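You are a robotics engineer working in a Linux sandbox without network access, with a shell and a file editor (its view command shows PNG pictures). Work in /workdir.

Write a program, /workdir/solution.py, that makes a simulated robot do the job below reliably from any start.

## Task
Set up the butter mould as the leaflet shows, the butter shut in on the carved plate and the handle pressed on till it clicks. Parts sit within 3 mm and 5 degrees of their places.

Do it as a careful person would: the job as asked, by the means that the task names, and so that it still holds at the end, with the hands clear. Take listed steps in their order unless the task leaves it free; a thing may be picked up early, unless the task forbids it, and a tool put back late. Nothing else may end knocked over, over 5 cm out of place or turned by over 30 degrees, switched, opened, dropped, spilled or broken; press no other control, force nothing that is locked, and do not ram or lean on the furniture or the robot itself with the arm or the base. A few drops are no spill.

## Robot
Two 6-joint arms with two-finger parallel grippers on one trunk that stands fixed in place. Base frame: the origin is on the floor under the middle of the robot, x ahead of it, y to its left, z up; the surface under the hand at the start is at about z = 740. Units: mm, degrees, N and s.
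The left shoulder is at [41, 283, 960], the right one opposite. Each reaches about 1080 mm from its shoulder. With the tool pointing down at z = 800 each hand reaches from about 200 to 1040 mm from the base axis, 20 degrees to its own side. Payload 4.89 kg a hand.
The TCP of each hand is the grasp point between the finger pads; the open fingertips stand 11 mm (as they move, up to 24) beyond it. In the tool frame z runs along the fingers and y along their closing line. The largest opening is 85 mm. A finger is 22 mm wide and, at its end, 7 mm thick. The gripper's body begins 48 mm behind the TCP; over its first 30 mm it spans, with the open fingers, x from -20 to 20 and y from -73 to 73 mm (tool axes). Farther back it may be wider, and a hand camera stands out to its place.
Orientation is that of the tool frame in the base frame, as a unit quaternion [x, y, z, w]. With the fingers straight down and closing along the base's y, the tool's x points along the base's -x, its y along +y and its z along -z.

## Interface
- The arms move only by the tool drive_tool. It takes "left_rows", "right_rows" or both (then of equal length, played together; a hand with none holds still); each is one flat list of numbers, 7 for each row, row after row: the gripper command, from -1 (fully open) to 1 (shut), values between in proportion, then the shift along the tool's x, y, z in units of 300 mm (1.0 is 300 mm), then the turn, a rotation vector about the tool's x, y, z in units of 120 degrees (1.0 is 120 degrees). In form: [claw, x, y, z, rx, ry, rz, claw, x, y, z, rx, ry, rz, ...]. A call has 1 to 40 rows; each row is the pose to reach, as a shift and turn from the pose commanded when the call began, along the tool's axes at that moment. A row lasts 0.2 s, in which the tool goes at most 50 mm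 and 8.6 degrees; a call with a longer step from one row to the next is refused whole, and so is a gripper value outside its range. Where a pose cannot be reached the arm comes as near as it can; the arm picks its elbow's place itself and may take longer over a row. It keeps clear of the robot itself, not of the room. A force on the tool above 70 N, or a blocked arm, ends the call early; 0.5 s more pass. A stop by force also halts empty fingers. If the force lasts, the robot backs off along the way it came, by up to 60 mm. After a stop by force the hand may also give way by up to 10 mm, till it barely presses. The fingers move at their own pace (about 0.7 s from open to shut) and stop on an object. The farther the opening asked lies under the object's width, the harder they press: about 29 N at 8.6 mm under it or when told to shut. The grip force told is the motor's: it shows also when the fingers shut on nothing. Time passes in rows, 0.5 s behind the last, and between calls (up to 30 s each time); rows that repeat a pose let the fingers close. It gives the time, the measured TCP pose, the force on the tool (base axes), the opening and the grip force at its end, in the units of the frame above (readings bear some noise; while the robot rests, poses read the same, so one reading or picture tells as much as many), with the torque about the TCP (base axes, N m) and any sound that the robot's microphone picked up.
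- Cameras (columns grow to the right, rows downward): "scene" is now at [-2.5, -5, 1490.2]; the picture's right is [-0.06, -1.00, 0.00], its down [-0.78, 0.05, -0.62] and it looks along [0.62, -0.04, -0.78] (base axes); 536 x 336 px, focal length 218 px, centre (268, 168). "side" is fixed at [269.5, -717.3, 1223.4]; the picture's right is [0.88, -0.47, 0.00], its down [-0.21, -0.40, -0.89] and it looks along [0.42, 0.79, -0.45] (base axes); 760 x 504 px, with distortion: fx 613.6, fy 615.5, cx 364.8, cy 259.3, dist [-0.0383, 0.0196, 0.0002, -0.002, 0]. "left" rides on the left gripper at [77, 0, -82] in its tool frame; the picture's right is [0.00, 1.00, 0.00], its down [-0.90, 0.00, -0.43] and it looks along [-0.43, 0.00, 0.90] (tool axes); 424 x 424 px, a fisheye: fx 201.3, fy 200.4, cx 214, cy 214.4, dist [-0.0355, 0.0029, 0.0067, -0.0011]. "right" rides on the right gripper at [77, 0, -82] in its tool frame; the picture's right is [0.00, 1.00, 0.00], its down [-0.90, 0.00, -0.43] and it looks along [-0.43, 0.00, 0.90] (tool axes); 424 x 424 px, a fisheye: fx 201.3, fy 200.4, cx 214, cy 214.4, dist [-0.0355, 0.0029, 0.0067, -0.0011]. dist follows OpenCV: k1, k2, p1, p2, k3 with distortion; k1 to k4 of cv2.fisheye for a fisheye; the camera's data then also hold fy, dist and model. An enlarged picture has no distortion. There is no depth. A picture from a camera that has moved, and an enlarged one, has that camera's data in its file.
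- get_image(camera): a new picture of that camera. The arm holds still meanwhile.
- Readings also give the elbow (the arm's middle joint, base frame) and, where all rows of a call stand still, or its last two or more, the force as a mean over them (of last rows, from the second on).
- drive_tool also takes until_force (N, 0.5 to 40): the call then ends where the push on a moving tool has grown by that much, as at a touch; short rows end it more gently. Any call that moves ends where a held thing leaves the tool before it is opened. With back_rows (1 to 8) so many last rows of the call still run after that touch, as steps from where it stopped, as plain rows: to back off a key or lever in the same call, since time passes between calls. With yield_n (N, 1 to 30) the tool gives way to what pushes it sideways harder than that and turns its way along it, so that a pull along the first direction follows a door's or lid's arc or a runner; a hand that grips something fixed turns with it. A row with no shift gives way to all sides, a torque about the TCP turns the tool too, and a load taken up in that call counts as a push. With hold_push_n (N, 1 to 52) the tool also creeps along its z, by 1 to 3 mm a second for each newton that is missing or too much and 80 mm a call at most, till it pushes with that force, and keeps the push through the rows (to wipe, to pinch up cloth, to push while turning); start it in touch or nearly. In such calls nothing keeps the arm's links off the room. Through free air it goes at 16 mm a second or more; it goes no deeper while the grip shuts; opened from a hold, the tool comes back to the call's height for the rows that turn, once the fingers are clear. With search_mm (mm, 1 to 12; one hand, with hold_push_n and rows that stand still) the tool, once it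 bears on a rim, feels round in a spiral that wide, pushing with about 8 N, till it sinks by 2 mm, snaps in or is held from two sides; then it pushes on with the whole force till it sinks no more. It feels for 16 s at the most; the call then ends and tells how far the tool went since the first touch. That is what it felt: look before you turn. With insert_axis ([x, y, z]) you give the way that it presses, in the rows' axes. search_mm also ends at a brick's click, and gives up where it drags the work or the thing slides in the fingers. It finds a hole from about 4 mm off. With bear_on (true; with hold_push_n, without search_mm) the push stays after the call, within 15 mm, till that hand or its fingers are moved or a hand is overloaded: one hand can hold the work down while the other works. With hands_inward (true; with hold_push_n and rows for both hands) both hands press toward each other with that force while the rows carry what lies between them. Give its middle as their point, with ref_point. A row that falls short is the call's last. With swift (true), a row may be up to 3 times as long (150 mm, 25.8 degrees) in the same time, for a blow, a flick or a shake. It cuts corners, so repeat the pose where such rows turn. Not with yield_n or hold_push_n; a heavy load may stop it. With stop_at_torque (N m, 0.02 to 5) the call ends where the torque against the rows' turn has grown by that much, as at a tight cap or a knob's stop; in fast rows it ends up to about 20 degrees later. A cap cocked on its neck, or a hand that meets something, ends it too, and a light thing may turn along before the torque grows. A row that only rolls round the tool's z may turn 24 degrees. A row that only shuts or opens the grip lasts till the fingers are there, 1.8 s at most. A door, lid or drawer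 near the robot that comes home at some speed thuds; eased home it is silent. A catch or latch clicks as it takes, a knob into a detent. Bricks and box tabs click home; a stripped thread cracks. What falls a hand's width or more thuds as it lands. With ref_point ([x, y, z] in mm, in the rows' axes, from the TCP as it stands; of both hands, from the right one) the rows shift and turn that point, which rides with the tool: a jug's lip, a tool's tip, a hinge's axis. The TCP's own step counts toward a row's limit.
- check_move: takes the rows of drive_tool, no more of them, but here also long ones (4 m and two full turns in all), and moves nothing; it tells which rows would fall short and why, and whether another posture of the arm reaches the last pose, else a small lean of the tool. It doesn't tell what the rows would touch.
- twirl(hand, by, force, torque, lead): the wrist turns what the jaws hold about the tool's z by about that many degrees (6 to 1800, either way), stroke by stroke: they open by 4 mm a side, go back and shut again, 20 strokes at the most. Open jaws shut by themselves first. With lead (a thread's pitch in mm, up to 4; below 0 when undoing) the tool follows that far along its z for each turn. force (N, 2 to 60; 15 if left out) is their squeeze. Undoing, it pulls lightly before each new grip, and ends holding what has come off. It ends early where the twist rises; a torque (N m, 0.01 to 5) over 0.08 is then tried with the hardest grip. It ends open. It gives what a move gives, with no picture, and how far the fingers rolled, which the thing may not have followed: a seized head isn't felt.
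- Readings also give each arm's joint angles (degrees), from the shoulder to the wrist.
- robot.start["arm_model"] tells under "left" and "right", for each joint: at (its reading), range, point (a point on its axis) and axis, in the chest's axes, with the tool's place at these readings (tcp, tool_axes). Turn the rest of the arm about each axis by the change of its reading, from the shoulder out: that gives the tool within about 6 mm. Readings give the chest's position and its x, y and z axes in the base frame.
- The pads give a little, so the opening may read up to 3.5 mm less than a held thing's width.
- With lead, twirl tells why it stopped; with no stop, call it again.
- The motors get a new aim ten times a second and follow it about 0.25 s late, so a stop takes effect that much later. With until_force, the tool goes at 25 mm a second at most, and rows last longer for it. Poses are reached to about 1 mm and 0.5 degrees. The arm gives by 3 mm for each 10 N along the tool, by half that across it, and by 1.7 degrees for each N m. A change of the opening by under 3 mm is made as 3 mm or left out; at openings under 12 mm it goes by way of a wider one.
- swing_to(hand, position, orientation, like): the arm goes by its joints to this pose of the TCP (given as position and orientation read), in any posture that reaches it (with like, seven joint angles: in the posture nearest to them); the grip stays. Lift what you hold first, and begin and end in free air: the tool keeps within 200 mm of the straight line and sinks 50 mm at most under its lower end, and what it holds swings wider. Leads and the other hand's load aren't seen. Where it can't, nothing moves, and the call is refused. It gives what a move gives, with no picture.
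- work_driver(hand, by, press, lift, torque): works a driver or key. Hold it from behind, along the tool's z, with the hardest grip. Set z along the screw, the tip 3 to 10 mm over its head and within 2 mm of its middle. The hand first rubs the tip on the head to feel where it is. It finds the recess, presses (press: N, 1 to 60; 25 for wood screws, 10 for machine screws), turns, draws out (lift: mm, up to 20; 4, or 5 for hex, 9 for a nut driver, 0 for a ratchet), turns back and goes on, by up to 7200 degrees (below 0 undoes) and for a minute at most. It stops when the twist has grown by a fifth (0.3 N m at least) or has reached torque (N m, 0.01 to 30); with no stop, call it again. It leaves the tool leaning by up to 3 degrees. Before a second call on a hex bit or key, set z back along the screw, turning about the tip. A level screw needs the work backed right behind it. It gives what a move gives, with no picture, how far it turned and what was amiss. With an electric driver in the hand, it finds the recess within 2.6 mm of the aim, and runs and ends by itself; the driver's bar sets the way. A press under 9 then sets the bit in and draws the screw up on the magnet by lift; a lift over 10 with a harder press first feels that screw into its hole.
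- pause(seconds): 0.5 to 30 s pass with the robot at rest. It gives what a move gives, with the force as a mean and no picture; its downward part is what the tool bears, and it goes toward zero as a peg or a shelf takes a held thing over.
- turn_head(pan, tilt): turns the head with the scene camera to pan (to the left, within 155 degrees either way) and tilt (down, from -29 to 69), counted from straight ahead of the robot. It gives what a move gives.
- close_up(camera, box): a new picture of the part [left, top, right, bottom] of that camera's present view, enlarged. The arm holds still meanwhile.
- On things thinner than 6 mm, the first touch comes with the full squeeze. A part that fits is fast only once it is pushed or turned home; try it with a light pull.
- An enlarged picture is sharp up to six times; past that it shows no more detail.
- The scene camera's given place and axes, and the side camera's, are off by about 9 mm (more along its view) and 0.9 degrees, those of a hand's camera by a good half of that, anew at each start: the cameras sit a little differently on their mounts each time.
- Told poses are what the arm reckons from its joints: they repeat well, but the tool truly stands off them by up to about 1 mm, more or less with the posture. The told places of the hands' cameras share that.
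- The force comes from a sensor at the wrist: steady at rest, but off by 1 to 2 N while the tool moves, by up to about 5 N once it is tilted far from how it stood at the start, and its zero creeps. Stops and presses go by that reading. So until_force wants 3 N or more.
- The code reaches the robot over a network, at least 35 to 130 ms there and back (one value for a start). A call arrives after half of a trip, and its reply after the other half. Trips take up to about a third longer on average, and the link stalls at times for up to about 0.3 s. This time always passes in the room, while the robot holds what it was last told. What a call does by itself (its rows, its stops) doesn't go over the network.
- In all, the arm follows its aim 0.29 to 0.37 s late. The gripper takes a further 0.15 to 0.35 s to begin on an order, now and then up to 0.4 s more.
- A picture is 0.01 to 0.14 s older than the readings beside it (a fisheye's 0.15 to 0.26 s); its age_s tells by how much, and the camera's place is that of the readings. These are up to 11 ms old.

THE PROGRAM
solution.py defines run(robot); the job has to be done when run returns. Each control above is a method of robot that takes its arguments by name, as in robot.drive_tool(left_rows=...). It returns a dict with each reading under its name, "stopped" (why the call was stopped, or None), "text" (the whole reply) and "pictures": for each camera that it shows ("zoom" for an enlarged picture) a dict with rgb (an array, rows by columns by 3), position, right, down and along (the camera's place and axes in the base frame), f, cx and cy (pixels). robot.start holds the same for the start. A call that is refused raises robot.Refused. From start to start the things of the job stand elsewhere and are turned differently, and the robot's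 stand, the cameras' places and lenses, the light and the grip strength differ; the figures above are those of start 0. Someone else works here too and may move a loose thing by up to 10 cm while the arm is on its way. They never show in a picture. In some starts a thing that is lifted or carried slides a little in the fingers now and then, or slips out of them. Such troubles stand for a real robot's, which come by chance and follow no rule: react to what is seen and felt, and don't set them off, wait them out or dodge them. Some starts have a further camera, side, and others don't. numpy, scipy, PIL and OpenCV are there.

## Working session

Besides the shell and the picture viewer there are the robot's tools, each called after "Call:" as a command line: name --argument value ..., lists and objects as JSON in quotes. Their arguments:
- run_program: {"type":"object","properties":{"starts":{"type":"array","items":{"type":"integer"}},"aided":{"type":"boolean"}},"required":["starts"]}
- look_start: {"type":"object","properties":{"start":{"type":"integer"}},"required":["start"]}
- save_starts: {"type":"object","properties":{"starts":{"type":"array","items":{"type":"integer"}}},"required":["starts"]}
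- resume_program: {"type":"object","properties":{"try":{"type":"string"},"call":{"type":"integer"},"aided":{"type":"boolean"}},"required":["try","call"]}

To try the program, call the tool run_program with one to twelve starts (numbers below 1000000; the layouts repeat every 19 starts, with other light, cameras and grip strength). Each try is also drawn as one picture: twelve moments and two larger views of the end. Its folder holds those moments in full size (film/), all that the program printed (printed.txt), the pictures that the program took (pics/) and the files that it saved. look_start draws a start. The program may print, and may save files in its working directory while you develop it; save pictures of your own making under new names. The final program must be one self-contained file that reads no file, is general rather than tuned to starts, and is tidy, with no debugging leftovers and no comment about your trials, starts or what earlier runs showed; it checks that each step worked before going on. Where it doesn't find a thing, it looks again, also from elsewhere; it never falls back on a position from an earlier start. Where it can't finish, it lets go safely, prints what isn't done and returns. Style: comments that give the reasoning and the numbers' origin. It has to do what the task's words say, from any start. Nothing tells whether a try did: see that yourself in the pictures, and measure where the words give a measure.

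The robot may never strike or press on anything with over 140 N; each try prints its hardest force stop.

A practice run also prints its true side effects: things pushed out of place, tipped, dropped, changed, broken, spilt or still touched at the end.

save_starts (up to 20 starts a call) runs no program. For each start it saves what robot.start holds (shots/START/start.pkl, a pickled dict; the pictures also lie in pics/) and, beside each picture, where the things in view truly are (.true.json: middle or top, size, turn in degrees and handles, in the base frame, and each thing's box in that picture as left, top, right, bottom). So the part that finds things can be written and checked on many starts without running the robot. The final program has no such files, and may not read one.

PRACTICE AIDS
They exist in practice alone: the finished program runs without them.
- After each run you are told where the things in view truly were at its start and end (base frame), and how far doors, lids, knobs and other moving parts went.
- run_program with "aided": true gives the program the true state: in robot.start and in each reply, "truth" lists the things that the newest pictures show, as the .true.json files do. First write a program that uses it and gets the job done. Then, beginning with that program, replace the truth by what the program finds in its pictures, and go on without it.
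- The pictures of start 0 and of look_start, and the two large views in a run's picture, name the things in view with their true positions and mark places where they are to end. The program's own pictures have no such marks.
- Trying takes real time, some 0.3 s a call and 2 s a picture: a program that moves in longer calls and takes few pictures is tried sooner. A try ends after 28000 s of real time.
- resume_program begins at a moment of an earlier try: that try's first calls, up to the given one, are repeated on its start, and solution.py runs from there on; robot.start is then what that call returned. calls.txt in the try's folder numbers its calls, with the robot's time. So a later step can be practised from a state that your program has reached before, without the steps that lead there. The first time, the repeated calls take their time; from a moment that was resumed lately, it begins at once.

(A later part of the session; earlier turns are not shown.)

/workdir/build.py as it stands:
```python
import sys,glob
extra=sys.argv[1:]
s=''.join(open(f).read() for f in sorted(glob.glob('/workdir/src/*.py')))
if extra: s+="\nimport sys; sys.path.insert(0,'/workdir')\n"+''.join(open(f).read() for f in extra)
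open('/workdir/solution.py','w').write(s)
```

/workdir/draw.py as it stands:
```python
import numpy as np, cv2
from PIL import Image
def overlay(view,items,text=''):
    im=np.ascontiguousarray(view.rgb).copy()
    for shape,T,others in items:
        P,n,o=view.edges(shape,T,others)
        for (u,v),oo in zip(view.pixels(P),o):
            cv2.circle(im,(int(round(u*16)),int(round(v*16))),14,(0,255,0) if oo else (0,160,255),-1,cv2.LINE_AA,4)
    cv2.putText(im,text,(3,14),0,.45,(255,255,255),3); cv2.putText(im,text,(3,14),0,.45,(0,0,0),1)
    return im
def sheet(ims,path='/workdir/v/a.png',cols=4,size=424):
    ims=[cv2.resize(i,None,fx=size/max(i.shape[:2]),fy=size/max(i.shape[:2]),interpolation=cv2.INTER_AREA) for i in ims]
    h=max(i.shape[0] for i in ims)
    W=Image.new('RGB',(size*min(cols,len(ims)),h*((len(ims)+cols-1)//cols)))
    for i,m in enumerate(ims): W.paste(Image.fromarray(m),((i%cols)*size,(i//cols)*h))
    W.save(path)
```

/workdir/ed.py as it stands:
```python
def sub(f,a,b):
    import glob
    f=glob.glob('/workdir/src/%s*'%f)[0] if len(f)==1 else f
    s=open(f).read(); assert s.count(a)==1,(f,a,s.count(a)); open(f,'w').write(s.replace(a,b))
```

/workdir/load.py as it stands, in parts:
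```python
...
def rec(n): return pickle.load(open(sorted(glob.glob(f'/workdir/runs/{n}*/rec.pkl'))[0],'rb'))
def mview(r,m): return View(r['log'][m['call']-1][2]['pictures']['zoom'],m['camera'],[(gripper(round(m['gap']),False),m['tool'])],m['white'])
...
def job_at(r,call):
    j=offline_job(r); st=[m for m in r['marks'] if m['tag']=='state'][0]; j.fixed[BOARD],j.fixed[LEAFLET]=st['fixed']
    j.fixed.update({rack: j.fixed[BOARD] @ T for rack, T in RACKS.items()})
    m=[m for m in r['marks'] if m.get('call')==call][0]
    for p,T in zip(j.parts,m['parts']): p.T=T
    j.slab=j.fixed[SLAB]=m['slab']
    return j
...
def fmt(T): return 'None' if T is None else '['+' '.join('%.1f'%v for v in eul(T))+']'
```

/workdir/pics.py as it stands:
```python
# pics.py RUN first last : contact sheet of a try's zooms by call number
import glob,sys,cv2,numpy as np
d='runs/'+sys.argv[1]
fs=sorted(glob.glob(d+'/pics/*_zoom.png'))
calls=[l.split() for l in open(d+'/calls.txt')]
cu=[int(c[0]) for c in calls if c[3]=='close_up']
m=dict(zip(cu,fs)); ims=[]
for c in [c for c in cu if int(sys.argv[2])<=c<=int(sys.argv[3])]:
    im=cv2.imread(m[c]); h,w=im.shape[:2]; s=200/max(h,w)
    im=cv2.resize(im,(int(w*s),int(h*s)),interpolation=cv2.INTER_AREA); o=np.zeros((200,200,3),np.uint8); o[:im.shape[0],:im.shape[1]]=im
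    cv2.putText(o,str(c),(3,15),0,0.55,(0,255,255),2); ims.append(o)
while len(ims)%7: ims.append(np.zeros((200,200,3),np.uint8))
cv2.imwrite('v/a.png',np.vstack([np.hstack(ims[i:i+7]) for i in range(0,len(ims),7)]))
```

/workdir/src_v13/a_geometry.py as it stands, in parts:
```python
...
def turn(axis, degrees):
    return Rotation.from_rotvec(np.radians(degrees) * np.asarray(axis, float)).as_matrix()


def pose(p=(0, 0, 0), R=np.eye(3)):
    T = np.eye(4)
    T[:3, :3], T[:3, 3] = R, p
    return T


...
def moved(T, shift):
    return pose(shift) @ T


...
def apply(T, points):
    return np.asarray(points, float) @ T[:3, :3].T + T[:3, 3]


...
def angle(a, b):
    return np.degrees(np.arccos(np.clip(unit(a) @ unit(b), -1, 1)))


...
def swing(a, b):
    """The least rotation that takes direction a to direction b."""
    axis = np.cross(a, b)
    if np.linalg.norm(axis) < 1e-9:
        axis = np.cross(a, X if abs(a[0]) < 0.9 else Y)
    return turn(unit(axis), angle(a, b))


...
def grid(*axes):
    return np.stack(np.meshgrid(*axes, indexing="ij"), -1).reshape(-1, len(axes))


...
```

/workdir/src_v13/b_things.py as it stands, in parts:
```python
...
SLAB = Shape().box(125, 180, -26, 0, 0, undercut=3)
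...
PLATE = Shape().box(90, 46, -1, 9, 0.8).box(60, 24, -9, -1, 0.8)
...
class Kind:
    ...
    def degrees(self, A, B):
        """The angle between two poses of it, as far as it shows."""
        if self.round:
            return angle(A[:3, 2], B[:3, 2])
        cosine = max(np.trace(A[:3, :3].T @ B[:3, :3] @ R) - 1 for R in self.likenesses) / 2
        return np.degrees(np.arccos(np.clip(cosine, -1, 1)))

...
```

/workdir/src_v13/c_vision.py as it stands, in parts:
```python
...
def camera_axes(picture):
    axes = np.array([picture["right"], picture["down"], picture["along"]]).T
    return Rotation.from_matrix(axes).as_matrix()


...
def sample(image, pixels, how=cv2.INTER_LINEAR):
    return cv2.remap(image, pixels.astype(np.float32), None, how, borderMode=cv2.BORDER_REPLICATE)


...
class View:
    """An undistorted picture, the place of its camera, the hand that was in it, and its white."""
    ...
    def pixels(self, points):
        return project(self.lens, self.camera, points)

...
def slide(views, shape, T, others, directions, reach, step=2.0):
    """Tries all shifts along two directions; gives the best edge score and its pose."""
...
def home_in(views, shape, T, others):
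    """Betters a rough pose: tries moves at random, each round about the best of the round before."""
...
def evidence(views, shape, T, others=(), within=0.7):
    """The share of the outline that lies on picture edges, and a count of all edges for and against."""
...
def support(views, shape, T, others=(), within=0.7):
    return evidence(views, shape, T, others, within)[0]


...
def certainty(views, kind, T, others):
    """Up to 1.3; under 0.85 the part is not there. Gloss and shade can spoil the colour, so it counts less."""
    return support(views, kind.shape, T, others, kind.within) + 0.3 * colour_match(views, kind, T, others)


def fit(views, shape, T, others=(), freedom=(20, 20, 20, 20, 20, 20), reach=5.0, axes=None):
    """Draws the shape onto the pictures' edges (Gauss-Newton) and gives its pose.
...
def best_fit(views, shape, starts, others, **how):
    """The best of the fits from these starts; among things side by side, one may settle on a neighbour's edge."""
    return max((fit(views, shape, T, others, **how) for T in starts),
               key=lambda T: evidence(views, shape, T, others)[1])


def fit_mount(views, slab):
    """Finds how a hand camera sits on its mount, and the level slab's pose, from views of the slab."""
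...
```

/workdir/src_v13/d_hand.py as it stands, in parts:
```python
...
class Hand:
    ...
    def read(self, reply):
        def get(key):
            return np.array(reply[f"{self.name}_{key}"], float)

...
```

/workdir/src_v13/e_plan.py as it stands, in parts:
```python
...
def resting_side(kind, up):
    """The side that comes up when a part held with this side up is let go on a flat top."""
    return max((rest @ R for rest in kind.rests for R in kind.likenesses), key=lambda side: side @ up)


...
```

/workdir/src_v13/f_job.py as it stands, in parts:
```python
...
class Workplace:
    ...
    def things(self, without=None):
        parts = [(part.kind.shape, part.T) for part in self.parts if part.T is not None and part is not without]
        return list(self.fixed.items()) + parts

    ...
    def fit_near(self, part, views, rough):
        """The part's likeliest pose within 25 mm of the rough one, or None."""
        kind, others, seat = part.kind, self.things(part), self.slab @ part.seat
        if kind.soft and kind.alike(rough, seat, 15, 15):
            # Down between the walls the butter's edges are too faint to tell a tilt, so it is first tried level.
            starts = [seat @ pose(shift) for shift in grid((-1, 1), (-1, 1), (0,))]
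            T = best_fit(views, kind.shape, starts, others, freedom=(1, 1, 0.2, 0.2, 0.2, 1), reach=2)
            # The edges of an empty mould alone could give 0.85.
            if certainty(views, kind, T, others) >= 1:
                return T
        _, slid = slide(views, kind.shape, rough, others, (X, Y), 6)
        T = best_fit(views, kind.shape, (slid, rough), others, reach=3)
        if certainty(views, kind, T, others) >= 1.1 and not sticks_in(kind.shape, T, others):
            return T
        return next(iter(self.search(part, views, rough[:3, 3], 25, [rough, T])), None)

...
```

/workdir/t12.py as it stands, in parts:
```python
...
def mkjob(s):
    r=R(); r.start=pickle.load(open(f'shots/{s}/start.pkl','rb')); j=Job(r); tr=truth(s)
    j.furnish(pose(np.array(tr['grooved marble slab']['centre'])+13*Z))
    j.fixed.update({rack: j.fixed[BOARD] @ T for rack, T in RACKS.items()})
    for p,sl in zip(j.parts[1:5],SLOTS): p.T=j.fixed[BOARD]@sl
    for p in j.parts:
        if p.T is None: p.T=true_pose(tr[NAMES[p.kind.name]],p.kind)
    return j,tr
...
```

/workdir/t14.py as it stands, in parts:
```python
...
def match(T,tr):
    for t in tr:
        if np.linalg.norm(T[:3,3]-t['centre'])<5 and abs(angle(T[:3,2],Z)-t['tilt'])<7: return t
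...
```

Call:
run_program --starts '[3100,3101,3102,3103,3104,3105]'

```text
start 3100: the program ran to its end; ended at 547 s after 294 calls; force stops 0; side effects: none; picture: runs/070_start3100/film.png
truly, at the start (base frame, mm): carved plate middle [761.0, -299.0, 761.0], turned -34.0 degrees; long mould side middle [745.0, 150.0, 786.0], turned -90.0 degrees; short mould end middle [870.0, 150.0, 780.0], turned -90.0 degrees; long mould side middle [805.0, 150.0, 786.0], turned -90.0 degrees; short mould end middle [930.0, 150.0, 780.0], turned -90.0 degrees; cold butter pat middle [638.0, -160.0, 757.0], turned 104.0 degrees; mould presser middle [947.0, -268.0, 771.0], turned 120.0 degrees; presser handle middle [963.0, -173.0, 773.0], turned 47.0 degrees
truly, at the end (base frame, mm): carved plate middle [785.0, -50.0, 779.0], turned -90.0 degrees; long mould side middle [756.0, -51.0, 800.0], turned -90.0 degrees; short mould end middle [785.0, -101.0, 806.0], turned 0.0 degrees; long mould side middle [814.0, -51.0, 800.0], turned -90.0 degrees; short mould end middle [785.0, 0.0, 806.0], turned 0.0 degrees; cold butter pat middle [786.0, -50.0, 805.0], turned 90.0 degrees; mould presser middle [786.0, -50.0, 841.0], turned 90.0 degrees; presser handle middle [786.0, -50.0, 865.0], turned 44.0 degrees
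truly, parts that move: linen top drawer slides from 0 (shut) to 230 (open) mm: 0 at the start, 0 to 0 on the way, 0 at the end; linen second drawer slides from 0 (shut) to 230 (open) mm: -0 at the start, -0 to -0 on the way, -0 at the end
The mould is set up and the handle has clicked.

start 3101: the program ran to its end; ended at 621 s after 316 calls; force stops 0; side effects: none; picture: runs/070_start3101/film.png
truly, at the start (base frame, mm): carved plate middle [754.0, -50.0, 761.0], turned 12.0 degrees; long mould side middle [695.0, 300.0, 786.0], turned -90.0 degrees; short mould end middle [820.0, 300.0, 780.0], turned -90.0 degrees; long mould side middle [755.0, 300.0, 786.0], turned -90.0 degrees; short mould end middle [880.0, 300.0, 780.0], turned -90.0 degrees; cold butter pat middle [608.0, -107.0, 764.0], turned -74.0 degrees; mould presser middle [857.0, 22.0, 771.0], turned -90.0 degrees; presser handle middle [949.0, 205.0, 761.0], turned -137.0 degrees; grooved marble slab middle [735.0, 100.0, 765.0], turned -90.0 degrees; butter board middle [785.0, 100.0, 752.0], turned -90.0 degrees
truly, at the end (base frame, mm): carved plate middle [735.0, 100.0, 779.0], turned 90.0 degrees; long mould side middle [706.0, 99.0, 800.0], turned -90.0 degrees; short mould end middle [735.0, 49.0, 806.0], turned 0.0 degrees; long mould side middle [764.0, 99.0, 800.0], turned -90.0 degrees; short mould end middle [735.0, 150.0, 806.0], turned 0.0 degrees; cold butter pat middle [736.0, 100.0, 805.0], turned -90.0 degrees; mould presser middle [735.0, 99.0, 841.0], turned -90.0 degrees; presser handle middle [735.0, 99.0, 865.0], turned -140.0 degrees
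Looking again, as the presser slipped out of the fingers.
The mould is set up and the handle has clicked.

start 3102: the program ran to its end; ended at 612 s after 323 calls; force stops 0; side effects: none; picture: runs/070_start3102/film.png
truly, at the start (base frame, mm): carved plate middle [658.0, -115.0, 761.0], turned 96.0 degrees; long mould side middle [695.0, 300.0, 786.0], turned -90.0 degrees; short mould end middle [820.0, 300.0, 780.0], turned -90.0 degrees; long mould side middle [755.0, 300.0, 786.0], turned -90.0 degrees; short mould end middle [880.0, 300.0, 780.0], turned -90.0 degrees; cold butter pat middle [948.0, -132.0, 764.0], turned 89.0 degrees; mould presser middle [854.0, -35.0, 771.0], turned -106.0 degrees; presser handle middle [855.0, 131.0, 773.0], turned -27.0 degrees; grooved marble slab middle [735.0, 100.0, 765.0], turned -90.0 degrees
truly, at the end (base frame, mm): carved plate middle [735.0, 100.0, 779.0], turned 90.0 degrees; long mould side middle [706.0, 99.0, 800.0], turned -90.0 degrees; short mould end middle [735.0, 49.0, 806.0], turned 0.0 degrees; long mould side middle [764.0, 99.0, 800.0], turned -90.0 degrees; short mould end middle [735.0, 150.0, 806.0], turned 0.0 degrees; cold butter pat middle [735.0, 101.0, 805.0], turned 90.0 degrees; mould presser middle [736.0, 99.0, 841.0], turned -90.0 degrees; presser handle middle [736.0, 99.0, 865.0], turned -23.0 degrees
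truly, parts that move: linen top drawer slides from 0 (shut) to 230 (open) mm: 0 at the start, 0 to 0 on the way, 0 at the end; linen second drawer slides from 0 (shut) to 230 (open) mm: -0 at the start, -0 to -0 on the way, -0 at the end
The mould is set up and the handle has clicked.

start 3103: the program ran to its end; ended at 690 s after 357 calls; force stops 0; side effects: none; picture: runs/070_start3103/film.png
truly, at the start (base frame, mm): carved plate middle [607.0, -226.0, 761.0], turned -52.0 degrees; long mould side middle [645.0, 250.0, 786.0], turned -90.0 degrees; short mould end middle [770.0, 250.0, 780.0], turned -90.0 degrees; long mould side middle [705.0, 250.0, 786.0], turned -90.0 degrees; short mould end middle [830.0, 250.0, 780.0], turned -90.0 degrees; cold butter pat middle [715.0, -135.0, 769.0], turned -90.0 degrees; mould presser middle [833.0, -40.0, 771.0], turned -98.0 degrees; presser handle middle [829.0, 50.0, 773.0], turned 12.0 degrees; grooved marble slab middle [685.0, 50.0, 765.0], turned -90.0 degrees; butter board middle [735.0, 50.0, 752.0], turned -90.0 degrees
truly, at the end (base frame, mm): carved plate middle [685.0, 50.0, 779.0], turned -90.0 degrees; long mould side middle [656.0, 49.0, 800.0], turned -90.0 degrees; short mould end middle [685.0, -1.0, 806.0], turned -180.0 degrees; long mould side middle [714.0, 49.0, 800.0], turned -90.0 degrees; short mould end middle [685.0, 100.0, 806.0], turned -180.0 degrees; cold butter pat middle [684.0, 50.0, 805.0], turned -90.0 degrees; mould presser middle [685.0, 50.0, 841.0], turned -90.0 degrees; presser handle middle [685.0, 50.0, 865.0], turned 13.0 degrees
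truly, parts that move: linen top drawer slides from 0 (shut) to 230 (open) mm: 0 at the start, 0 to 0 on the way, 0 at the end
Looking again, as the carved plate slipped out of the fingers.
Looking again, as the presser slipped out of the fingers.
The mould is set up and the handle has clicked.

start 3104: the program ran to its end; ended at 659 s after 349 calls; force stops 0; side effects: none; picture: runs/070_start3104/film.png
truly, at the start (base frame, mm): carved plate middle [749.0, -22.0, 761.0], turned 99.0 degrees; long mould side middle [595.0, 150.0, 786.0], turned -90.0 degrees; short mould end middle [720.0, 150.0, 780.0], turned -90.0 degrees; long mould side middle [655.0, 150.0, 786.0], turned -90.0 degrees; short mould end middle [780.0, 150.0, 780.0], turned -90.0 degrees; cold butter pat middle [492.0, -209.0, 757.0], turned 94.0 degrees; mould presser middle [560.0, -327.0, 771.0], turned 50.0 degrees; presser handle middle [665.0, -235.0, 773.0], turned -34.0 degrees; grooved marble slab middle [635.0, -50.0, 765.0], turned -90.0 degrees; butter board middle [685.0, -50.0, 752.0], turned -90.0 degrees; linen top drawer middle [834.0, -665.0, 754.0], slid to 0.0 (shut 0.0, open 230.0)
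truly, at the end (base frame, mm): carved plate middle [635.0, -50.0, 779.0], turned 90.0 degrees; long mould side middle [606.0, -50.0, 800.0], turned -90.0 degrees; short mould end middle [635.0, -101.0, 806.0], turned 0.0 degrees; long mould side middle [664.0, -50.0, 800.0], turned -90.0 degrees; short mould end middle [635.0, 0.0, 806.0], turned 0.0 degrees; cold butter pat middle [635.0, -49.0, 805.0], turned 90.0 degrees; mould presser middle [634.0, -51.0, 841.0], turned 90.0 degrees; presser handle middle [634.0, -51.0, 865.0], turned -38.0 degrees
truly, parts that move: linen top drawer slides from 0 (shut) to 230 (open) mm: 0 at the start, 0 to 0 on the way, 0 at the end
Looking again, as the fingers did not close on the carved plate as they should.
Looking again, as the fingers did not close on the carved plate as they should.
Looking again, as the fingers did not close on the carved plate as they should.
Looking again, as the handle is no longer where it was.
The mould is set up and the handle has clicked.

start 3105: the program ran to its end; ended at 701 s after 359 calls; force stops 0; side effects: none; picture: runs/070_start3105/film.png
truly, at the start (base frame, mm): carved plate middle [602.0, -255.0, 761.0], turned 137.0 degrees; long mould side middle [645.0, 150.0, 786.0], turned -90.0 degrees; short mould end middle [770.0, 150.0, 780.0], turned -90.0 degrees; long mould side middle [705.0, 150.0, 786.0], turned -90.0 degrees; short mould end middle [830.0, 150.0, 780.0], turned -90.0 degrees; cold butter pat middle [828.0, -104.0, 769.0], turned 53.0 degrees; mould presser middle [821.0, 31.0, 771.0], turned -166.0 degrees; presser handle middle [908.0, -224.0, 757.0], turned -104.0 degrees; grooved marble slab middle [685.0, -50.0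, 765.0], turned -90.0 degrees; butter board middle [735.0, -50.0, 752.0], turned -90.0 degrees
truly, at the end (base frame, mm): carved plate middle [686.0, -50.0, 779.0], turned 90.0 degrees; long mould side middle [656.0, -51.0, 800.0], turned -90.0 degrees; short mould end middle [685.0, -101.0, 806.0], turned 0.0 degrees; long mould side middle [714.0, -51.0, 800.0], turned -90.0 degrees; short mould end middle [685.0, 0.0, 806.0], turned 180.0 degrees; cold butter pat middle [686.0, -50.0, 805.0], turned 90.0 degrees; mould presser middle [685.0, -51.0, 841.0], turned -90.0 degrees; presser handle middle [685.0, -51.0, 865.0], turned -169.0 degrees
truly, parts that move: linen top drawer slides from 0 (shut) to 230 (open) mm: 0 at the start, 0 to 0 on the way, 0 at the end
Looking again, as the butter slipped out of the fingers.
Looking again, as the presser is no longer where it was.
The mould is set up and the handle has clicked.
```

```bash
cd /workdir; sed -n 36,95p runs/070_start3104/calls.txt | tr '\n' ';'; python3 pics.py 070_start3104 36 100
```

```text
36 86.9 s drive_tool;37 86.9 s close_up;38 90.5 s drive_tool;39 90.5 s close_up;40 93.1 s check_move;41 98.1 s drive_tool;42 98.1 s close_up;43 101.5 s drive_tool;44 103.9 s drive_tool;45 104.8 s drive_tool;46 106.3 s drive_tool;47 107.8 s drive_tool;48 111.0 s drive_tool;49 111.1 s close_up;50 114.6 s drive_tool;51 114.7 s close_up;52 116.7 s check_move;53 120.4 s drive_tool;54 120.4 s close_up;55 123.8 s drive_tool;56 125.5 s drive_tool;57 127.2 s drive_tool;58 128.8 s drive_tool;59 134.1 s drive_tool;60 134.2 s close_up;61 137.7 s drive_tool;62 137.8 s close_up;63 140.0 s check_move;64 145.1 s drive_tool;65 145.2 s close_up;66 148.6 s drive_tool;67 150.1 s drive_tool;68 151.4 s drive_tool;69 152.9 s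 drive_tool;70 156.0 s drive_tool;71 156.1 s close_up;72 159.6 s drive_tool;73 159.7 s close_up;74 163.1 s check_move;75 167.8 s drive_tool;76 167.9 s close_up;77 171.2 s drive_tool;78 172.8 s drive_tool;79 174.7 s drive_tool;80 174.7 s close_up;81 177.9 s drive_tool;82 178.0 s close_up;83 178.4 s close_up;84 180.6 s drive_tool;85 180.7 s close_up;86 181.0 s close_up;87 183.6 s drive_tool;88 184.7 s pause;89 184.7 s close_up;90 185.2 s close_up;91 187.2 s drive_tool;92 188.7 s drive_tool;93 191.8 s drive_tool;94 191.9 s close_up;95 195.4 s drive_tool;
```

View /workdir/v/a.png

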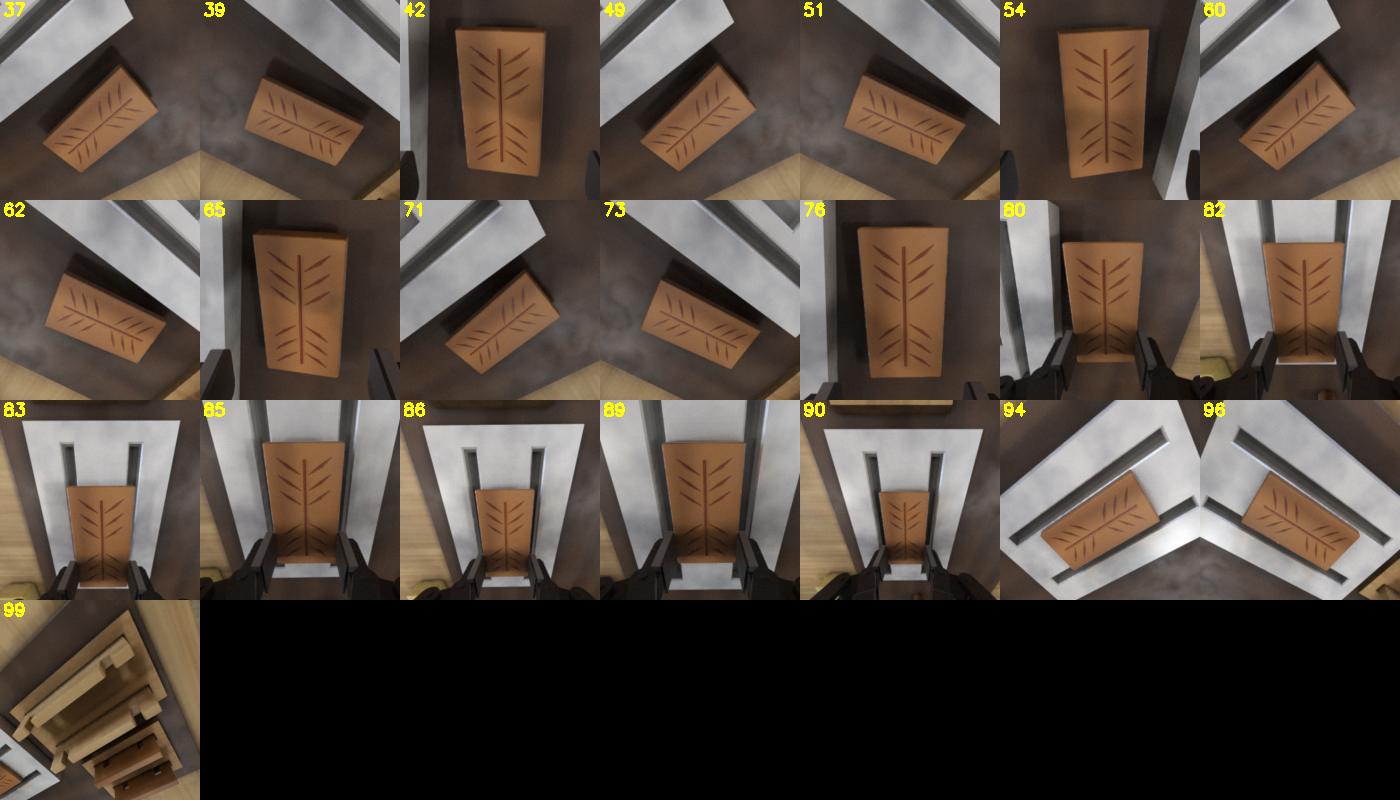

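```bash
cd /workdir && ls runs/070_start3104/pics | head -40 | tr '\n' ' '; cat runs/070_start3104/pics/$(ls runs/070_start3104/pics | grep zoom.json | head -1); sed -n 1,36p runs/070_start3104/calls.txt | tr '\n' ';'; cat t12.py | head -40
```

```text
000_left.json 000_left.png 000_right.json 000_right.png 000_scene.json 000_scene.png 000_side.json 000_side.png 004_scene.json 004_scene.png 006_zoom.json 006_zoom.png 009_zoom.json 009_zoom.png 011_zoom.json 011_zoom.png 014_zoom.json 014_zoom.png 018_zoom.json 018_zoom.png 020_zoom.json 020_zoom.png 023_zoom.json 023_zoom.png 025_zoom.json 025_zoom.png 028_zoom.json 028_zoom.png 030_zoom.json 030_zoom.png 033_zoom.json 033_zoom.png 037_zoom.json 037_zoom.png 039_zoom.json 039_zoom.png 042_zoom.json 042_zoom.png 044_zoom.json 044_zoom.png {"position": [477.5, -37.8, 1077.6], "right": [0.0015, 1.0, -0.0015], "down": [0.7611, -0.0002, 0.6486], "along": [0.6486, -0.0022, -0.761], "f": 284.2, "cx": 211.8, "cy": 354.0, "age_s": 0.226}1 2.8 s drive_tool;2 5.3 s drive_tool;3 5.3 s get_image;4 8.6 s drive_tool;5 8.7 s close_up;6 12.9 s drive_tool;7 13.0 s close_up;8 17.1 s drive_tool;9 17.1 s close_up;10 20.9 s drive_tool;11 20.9 s close_up;12 24.6 s drive_tool;13 28.6 s drive_tool;14 28.6 s close_up;15 32.7 s drive_tool;16 32.8 s close_up;17 36.5 s drive_tool;18 36.6 s close_up;19 39.7 s drive_tool;20 39.8 s close_up;21 43.3 s drive_tool;22 43.3 s close_up;23 45.9 s drive_tool;24 45.9 s close_up;25 49.5 s drive_tool;26 49.5 s close_up;27 52.6 s drive_tool;28 55.4 s drive_tool;29 55.4 s close_up;30 58.9 s drive_tool;31 59.0 s close_up;32 61.5 s drive_tool;33 61.5 s close_up;34 65.0 s drive_tool;35 65.1 s close_up;36 86.9 s drive_tool;# offline planner test on true layouts
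exec(open('load.py').read())
class R: pass
def true_pose(t,kind):
    return pose(t['centre'],turn(Z,t['yaw'])@turn(Y,t['tilt'] if kind.round else 0))
def mkjob(s):
    r=R(); r.start=pickle.load(open(f'shots/{s}/start.pkl','rb')); j=Job(r); tr=truth(s)
    j.furnish(pose(np.array(tr['grooved marble slab']['centre'])+13*Z))
    j.fixed.update({rack: j.fixed[BOARD] @ T for rack, T in RACKS.items()})
    for p,sl in zip(j.parts[1:5],SLOTS): p.T=j.fixed[BOARD]@sl
    for p in j.parts:
        if p.T is None: p.T=true_pose(tr[NAMES[p.kind.name]],p.kind)
    return j,tr
def solve(j,p,verbose=True):
    for k in range(5):
        t0=time.time(); pl=j.planner(p); t=next(pl.transfers(j.hands_for(p.T[:3,3])),None)
        if t is None: print('   ',p.kind.name,'NO PLAN',eul(p.T),round(time.time()-t0)); return
        g=next(pl.goals(t.hand,t.to_seat,t.up,t.held,t.width,t.pick)); pl_=g@inv(t.held)
        if verbose or not t.to_seat or angle(t.pick[:3,2],-Z)>10: print('   ',p.kind.name,t.hand.name,'seat' if t.to_seat else 'to %s up %s'%((g-j.slab)[:2,3].round(),t.up),'roll',t.roll,'w',t.width,t.opening,'lean %.0f>%.0f yaw %.0f>%.0f'%(angle(t.pick[:3,2],-Z),angle(pl_[:3,2],-Z),yaw_of(t.pick),yaw_of(pl_)),'held',t.held[:3,3].round(),'%.0fs'%(time.time()-t0))
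        p.T=g
        if t.to_seat: return
if __name__=='__main__':
  for s in map(int,sys.argv[2:]):
    j,tr=mkjob(s); print(s)
    for p in j.parts:
        solve(j,p,sys.argv[1]=='v'); p.T=j.slab@p.seat; p.done=True
```

```bash
cd /workdir && cat > fin.py <<'EOF'
# offline views of a final (unrecorded) try
exec(open('load.py').read())
def zooms(run):
    d='/workdir/runs/'+run; fs=sorted(glob.glob(d+'/pics/*_zoom.png'))
    cu=[int(l.split()[0]) for l in open(d+'/calls.txt') if l.split()[3]=='close_up']; out={}
    for c,f in zip(cu,fs):
        p=json.load(open(f[:-3]+'json')); p['rgb']=cv2.imread(f)[...,::-1].copy(); out[c]=p
    return out
def told(p): return pose(p['position'],camera_axes(p))
def calib(Zs,calls,slab):
    views=[View(Zs[c],told(Zs[c])) for c in calls]; err,slab=fit_mount(views,slab)
    marble=apply(slab,grid((-50,50),np.arange(-80,81,4),(0,)))
    white=np.median(np.vstack([sample(v.rgb,v.pixels(marble)[None])[0] for v in views]),0)
    return err,slab,white,support(views,SLAB,slab)
EOF
cat > t83.py <<'EOF'
exec(open('fin.py').read())
Zs=zooms('070_start3104')
for c in (5,7,9,11,14,16,18,37,39,42,49,51,54,60,62,65,71,73,76): print(c,np.round(Zs[c]['position']),np.round(Zs[c]['along'],2))
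cal=[calib(Zs,cs,pose((635,-50,778))) for cs in ((7,9,11),(14,16,18))]
for e,s,w,q in cal: print(fmt(e),fmt(s),w,q)
sys.argv=['x','v']; exec(open('t12.py').read().split("if __name__")[0])
j,tr=mkjob(7); p=j.parts[0]; T0=p.T; print(fmt(T0))
for k,(e,s,w,q) in enumerate(cal):
  for cs in ((37,39),(49,51),(60,62),(71,73)):
    views=[View(Zs[c],told(Zs[c])@e,(),w) for c in cs]; o=j.things(p)
    for st in (T0,T0@pose((0,0,0),turn(X,8)),T0@pose((0,0,0),turn(X,-8))):
        T=j.fit_near(p,views,st); print(k,cs,fmt(T),'%.2f'%certainty(views,p.kind,T,o),'%.0f'%evidence(views,PLATE,T,o)[1])
EOF
python3 t83.py
```

```text
5 [ 478.  -38. 1078.] [ 0.65 -0.   -0.76]
7 [598. -12. 968.] [ 0.   -0.01 -1.  ]
9 [599. -52. 938.] [ 0.61 -0.   -0.79]
11 [600. -89. 958.] [ 0.16  0.59 -0.79]
14 [605. -89. 969.] [ 0.    0.01 -1.  ]
16 [605. -49. 940.] [ 0.61 -0.   -0.8 ]
18 [604. -11. 959.] [ 0.16 -0.59 -0.8 ]
37 [662.  36. 956.] [ 0.53 -0.37 -0.76]
39 [666. -84. 957.] [ 0.53  0.37 -0.76]
42 [767.  60. 914.] [-0.11 -0.46 -0.88]
49 [660.  36. 955.] [ 0.53 -0.37 -0.76]
51 [664. -84. 956.] [ 0.53  0.38 -0.76]
54 [786. -93. 914.] [-0.24  0.4  -0.88]
60 [654.  35. 956.] [ 0.53 -0.37 -0.76]
62 [660. -85. 956.] [ 0.53  0.37 -0.76]
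65 [754.  75. 905.] [-0.09 -0.55 -0.83]
71 [650.  34. 956.] [ 0.53 -0.37 -0.76]
73 [654. -85. 956.] [ 0.54  0.37 -0.76]
76 [732.  27. 915.] [ 0.06 -0.43 -0.9 ]
[3.8 -0.2 4.5 -0.2 -0.3 0.2] [634.0 -48.8 778.7 0.0 -0.0 -0.1] [175. 173. 174.] 0.9796374136941475
[2.6 3.7 -1.8 -0.7 0.1 0.2] [635.8 -50.0 780.3 0.0 -0.0 0.1] [168. 169. 168.] 0.9678889492101836
[749.0 -22.0 761.0 0.0 0.0 99.0]
0 (37, 39) [748.3 -21.8 760.9 -2.3 -3.3 100.3] 1.12 85
0 (37, 39) [750.1 -20.6 759.2 8.8 0.1 98.9] 1.14 93
0 (37, 39) [748.3 -20.6 760.6 -1.1 0.3 99.0] 1.27 122
0 (49, 51) [743.6 -21.0 760.4 -1.3 0.1 98.6] 1.30 150
0 (49, 51) [743.6 -21.0 760.5 -1.2 -0.3 98.7] 1.30 151
0 (49, 51) [743.6 -21.2 760.4 -1.4 -0.4 98.8] 1.28 146
0 (60, 62) [738.2 -22.1 760.4 -1.1 0.3 98.5] 1.28 145
0 (60, 62) [738.2 -22.1 760.4 1.0 -0.4 -81.6] 1.28 144
0 (60, 62) [738.2 -22.1 760.4 1.0 -0.4 -81.6] 1.28 144
0 (71, 73) [739.4 -22.8 760.6 0.8 -0.1 -83.3] 1.26 139
0 (71, 73) [741.5 -22.8 759.2 9.3 -0.0 96.8] 1.16 96
0 (71, 73) [739.4 -22.8 760.6 -0.8 0.1 96.7] 1.28 140
1 (37, 39) [748.7 -20.4 768.3 -2.3 -1.4 99.3] 1.18 109
1 (37, 39) [750.4 -20.2 767.5 8.6 -0.4 99.2] 1.12 87
1 (37, 39) [748.4 -20.5 769.6 -0.5 0.0 99.3] 1.17 114
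1 (49, 51) [743.9 -20.9 768.7 -2.0 -0.3 98.8] 1.30 148
1 (49, 51) [745.2 -20.8 768.7 9.6 0.2 98.6] 1.16 91
1 (49, 51) [743.7 -20.9 769.2 -1.3 -0.1 98.7] 1.29 154
1 (60, 62) [740.3 -21.8 767.6 9.0 -0.2 98.8] 1.13 89
1 (60, 62) [740.2 -21.9 768.0 9.2 -0.2 98.8] 1.14 89
1 (60, 62) [738.3 -22.1 769.2 0.9 0.0 -81.3] 1.27 148
1 (71, 73) [739.4 -22.7 769.5 0.0 0.1 -83.1] 1.26 127
1 (71, 73) [739.4 -22.7 769.5 0.0 0.1 -83.1] 1.26 127
1 (71, 73) [739.4 -22.7 769.5 0.0 0.1 -83.1] 1.26 127
```

```bash
cd /workdir && cat > t84.py <<'EOF'
exec(open('load.py').read())
import re
# logged inspects of loose parts: fits from the present starts, and from further ones; also from a spoilt rough pose
runs=[d.split('/')[1] for d in sorted(glob.glob('runs/0[456]*/rec.pkl'))]
runs=[n for n in runs if n[:3] in ('047','058','059','060','065','068','069')]
def level(kind,T): return pose(T[:3,3],swing(T[:3,:3]@resting_side(kind,T[2,:3]),Z)@T[:3,:3])
def tilt(kind,T): return angle(T[2,:3],resting_side(kind,T[2,:3]))
cnt=0
for n in runs[int(sys.argv[1])::2]:
    r=rec(n); ms=[m for m in r['marks'] if m.get('call') and m['tag'].endswith('inspect')]; prev=0
    for l in open(f'runs/{n}/log.txt'):
        g=re.match(r'\s*(\d+)\s+\d+ inspect (presser|handle|carved plate|long side|short end|butter) (True|False) (\S*\[[^\]]*\])?',l)
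        if not g: continue
        c=int(g[1]); grp=[m for m in ms if max(prev,c-7)<m['call']<=c]; prev=c
        if len(grp)<2 or g[3]=='False' or 'seat' in g[4] or g[2] in('long side','short end'): continue
        j=job_at(r,grp[0]['call']); views=[mview(r,m) for m in grp]
        p=[p for p in j.parts if p.kind.name==g[2]][0]; o=j.things(p); s=p.kind.shape; k=p.kind; cnt+=1
        slid=slide(views,s,p.T,o,(X,Y),6)[1]; L=level(k,slid)
        F=[fit(views,s,T,o,reach=3) for T in (slid,p.T,L,L@pose(R=turn(X,6)),L@pose(R=turn(X,-6)))]
        ev=[evidence(views,s,T,o)[1] for T in F]
        best=[int(np.argmax(ev[:m])) for m in (2,3,5)]
        if max(k.degrees(F[best[0]],F[b]) for b in best)>1.5:
            print(n,c,g[2],'rough tilt %.1f'%tilt(k,p.T),*['| tilt %.1f n %.0f cert %.2f'%(tilt(k,F[b]),ev[b],certainty(views,k,F[b],o)) for b in best],flush=True)
print(cnt)
EOF
(python3 t84.py 0 > /tmp/a0.txt 2>&1 &) ; python3 t84.py 1 > /tmp/a1.txt 2>&1; sleep 15; cat /tmp/a0.txt /tmp/a1.txt
```

```text
92
047_start1002 265 handle rough tilt 0.0 | tilt 2.8 n 87 cert 1.16 | tilt 2.8 n 87 cert 1.16 | tilt 4.4 n 184 cert 1.30
059_start2190 230 butter rough tilt 25.7 | tilt 23.0 n 32 cert 1.00 | tilt 23.0 n 32 cert 1.00 | tilt 3.9 n 44 cert 0.95
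96
```

```bash
cd /workdir && cat > t85.py <<'EOF'
exec(open('fin.py').read())
sys.argv=['x','v']; exec(open('t12.py').read().split("if __name__")[0])
def level(kind,T): return pose(T[:3,3],swing(T[:3,:3]@resting_side(kind,T[2,:3]),Z)@T[:3,:3])
Zs=zooms('070_start3104')
cal=[calib(Zs,cs,pose((635,-50,778))) for cs in ((7,9,11),(14,16,18))]
j,tr=mkjob(7); p=j.parts[0]; T0=p.T; k=p.kind; s=k.shape; o=j.things(p)
for e,sl,w,q in cal:
  for cs,x in (((37,39),750.1),((49,51),750.1),((60,62),745),((71,73),740)):
    views=[View(Zs[c],told(Zs[c])@e,(),w) for c in cs]
    rough=pose((x,-21,759.2),Rotation.from_euler('xyz',(9,0,98.8),degrees=True).as_matrix())
    if e is cal[1][0]: rough=moved(rough,8*Z)
    slid=slide(views,s,rough,o,(X,Y),6)[1]; L=level(k,slid)
    F=[fit(views,s,T,o,reach=3) for T in (slid,rough,L,L@pose(R=turn(X,6)),L@pose(R=turn(X,-6)),slide(views,s,level(k,rough),o,(X,Y),6)[1],home_in(views,s,L,o))]
    print(cs,*['| %.1f %.0f'%(angle(T[:3,2],Z),evidence(views,s,T,o)[1]) for T in F])
EOF
python3 t85.py; cat runs/067_start3029/printed.txt; grep -n close_up runs/067_start3029/calls.txt | sed -n 14,24p | tr '\n' ' '; python3 pics.py 067_start3029 36 70
```

```text
(37, 39) | 8.7 96 | 8.7 96 | 8.7 95 | 8.7 93 | 2.9 119 | 0.4 122 | 0.4 117
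(49, 51) | 10.4 94 | 8.2 -34 | 10.2 92 | 10.3 92 | 0.4 36 | 1.3 150 | 1.3 150
(60, 62) | 10.5 94 | 9.6 -39 | 1.0 142 | 1.0 142 | 1.1 142 | 1.0 142 | 1.1 145
(71, 73) | 4.3 31 | 7.8 41 | 0.8 139 | 0.3 137 | 0.9 140 | 0.8 139 | 0.8 139
(37, 39) | 8.7 89 | 8.7 89 | 0.8 112 | 8.7 91 | 1.9 114 | 0.8 112 | 0.6 113
(49, 51) | 9.9 90 | 7.3 -32 | 9.7 91 | 9.9 89 | 1.2 155 | 0.9 154 | 0.9 154
(60, 62) | 9.5 88 | 8.8 -35 | 9.6 88 | 9.5 88 | 0.1 45 | 0.9 148 | 0.9 148
(71, 73) | 9.0 85 | 5.8 0 | 0.8 99 | 9.0 85 | 0.7 121 | 0.2 126 | 0.2 126
Looking again, as the fingers did not close on the carved plate as they should.
The mould is set up and the handle has clicked.
33:33 65.3 s close_up 35:35 69.0 s close_up 37:37 89.7 s close_up 39:39 93.5 s close_up 42:42 99.6 s close_up 48:48 109.9 s close_up 50:50 113.7 s close_up 52:52 126.6 s close_up 54:54 130.6 s close_up 56:56 134.5 s close_up 59:59 146.2 s close_up 
```

View /workdir/v/a.png

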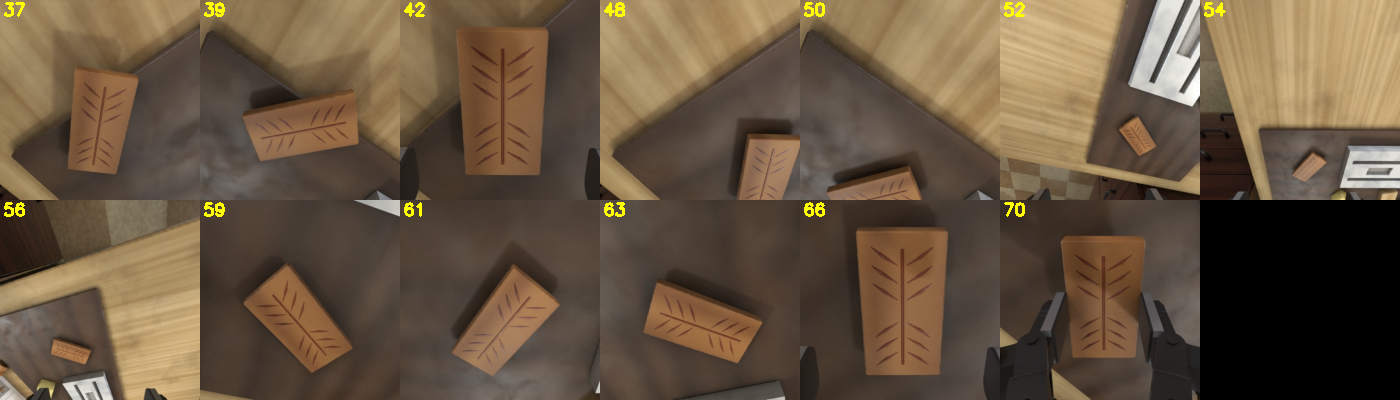

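```bash
cd /workdir && PYTHONPATH=. python3 - <<'EOF'
from ed import sub
sub('f','''        _, slid = slide(views, kind.shape, rough, others, (X, Y), 6)
        T = best_fit(views, kind.shape, (slid, rough), others, reach=3)
''','''        # Where its lower edges are faint, a false tilt fits almost as well, so the part is also tried lying flat.
        flat = pose(rough[:3, 3], swing(rough[:3, :3] @ resting_side(kind, rough[2, :3]), Z) @ rough[:3, :3])
        slid = [slide(views, kind.shape, T, others, (X, Y), 6)[1] for T in (rough, flat)]
        T = best_fit(views, kind.shape, (*slid, rough), others, reach=3)
''')
EOF
cat > t86.py <<'EOF'
exec(open('load.py').read())
import re
# logged inspects: old fit against the one with the flat start
runs=[d.split('/')[1] for d in sorted(glob.glob('runs/0[3456]*/rec.pkl'))]
runs=[n for n in runs if n[:3] in ('035','037','038','039','041','047','058','059','060','065','068','069')]
def tilt(kind,T): return angle(T[2,:3],resting_side(kind,T[2,:3]))
cnt=0
for n in runs[int(sys.argv[1])::2]:
    r=rec(n); ms=[m for m in r['marks'] if m.get('call') and m['tag'].endswith('inspect')]; prev=0
    for l in open(f'runs/{n}/log.txt'):
        g=re.match(r'\s*(\d+)\s+\d+ inspect (presser|handle|carved plate|long side|short end|butter) (True|False) (\S*\[[^\]]*\])?',l)
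        if not g: continue
        c=int(g[1]); grp=[m for m in ms if max(prev,c-7)<m['call']<=c]; prev=c
        if len(grp)<2 or g[3]=='False' or 'seat' in g[4]: continue
        j=job_at(r,grp[0]['call']); views=[mview(r,m) for m in grp]
        ps=[p for p in j.parts if p.kind.name==g[2] and p.T is not None]
        p=min(ps,key=lambda p:sum(np.linalg.norm(v.pixels(p.T[:3,3])-np.array(v.rgb.shape[1::-1])/2) for v in views))
        o=j.things(p); s=p.kind.shape; k=p.kind; rough=p.T
        if tilt(k,rough)<0.05: continue
        cnt+=1
        flat = pose(rough[:3, 3], swing(rough[:3, :3] @ resting_side(k, rough[2, :3]), Z) @ rough[:3, :3])
        F=[fit(views,s,T,o,reach=3) for T in (rough,*[slide(views,s,T,o,(X,Y),6)[1] for T in (rough,flat)])]
        ev=[evidence(views,s,T,o)[1] for T in F]
        best=[int(np.argmax(ev[:m])) for m in (2,3)]
        if k.degrees(F[best[0]],F[best[1]])>1.5 or np.linalg.norm((F[best[0]]-F[best[1]])[:3,3])>1:
            print(n,c,g[2],g[4],'rough tilt %.1f'%tilt(k,p.T),*['| tilt %.1f n %.0f cert %.2f'%(tilt(k,F[b]),ev[b],certainty(views,k,F[b],o)) for b in best],flush=True)
print(cnt)
EOF
(python3 t86.py 0 > /tmp/a0.txt 2>&1 &) ; python3 t86.py 1 > /tmp/a1.txt 2>&1; sleep 15; cat /tmp/a0.txt /tmp/a1.txt
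```

```text
037_start83 92 long side [655.1 150.5 786.5 0.0 0.3 89.8] rough tilt 14.4 | tilt 14.0 n 75 cert 0.91 | tilt 1.4 n 184 cert 1.15
037_start83 439 presser [433.9 -280.2 757.3 136.2 0.6 -0.9] rough tilt 3.0 | tilt 1.9 n 116 cert 1.08 | tilt 0.5 n 123 cert 1.23
037_start83 490 presser [434.8 -280.6 757.4 136.0 1.0 30.3] rough tilt 3.0 | tilt 1.0 n 129 cert 1.24 | tilt 1.0 n 139 cert 1.25
208
037_start84 363 presser [484.0 -277.8 756.8 137.9 0.3 -1.3] rough tilt 3.0 | tilt 1.9 n 122 cert 1.13 | tilt 0.4 n 122 cert 1.26
037_start84 380 presser [484.4 -278.5 758.1 -136.3 -0.5 150.7] rough tilt 3.0 | tilt 2.3 n 88 cert 1.01 | tilt 0.6 n 115 cert 1.11
037_start84 533 presser [483.6 -277.6 756.7 -137.9 -0.2 179.0] rough tilt 3.0 | tilt 1.9 n 132 cert 1.15 | tilt 0.2 n 133 cert 1.27
038_start89 257 presser [871.7 -27.8 770.2 0.2 -0.2 89.8] rough tilt 40.4 | tilt 36.8 n -47 cert 0.64 | tilt 5.6 n -35 cert 0.57
210
```

```bash
cd /workdir && python3 build.py && python3 -c "import ast;ast.parse(open('solution.py').read())" && awk 'length>120{print FILENAME": "FNR}' solution.py; rm -rf src_v14; cp -r src src_v14; cp solution.py final_v14.py
```

```text
(no output)
```

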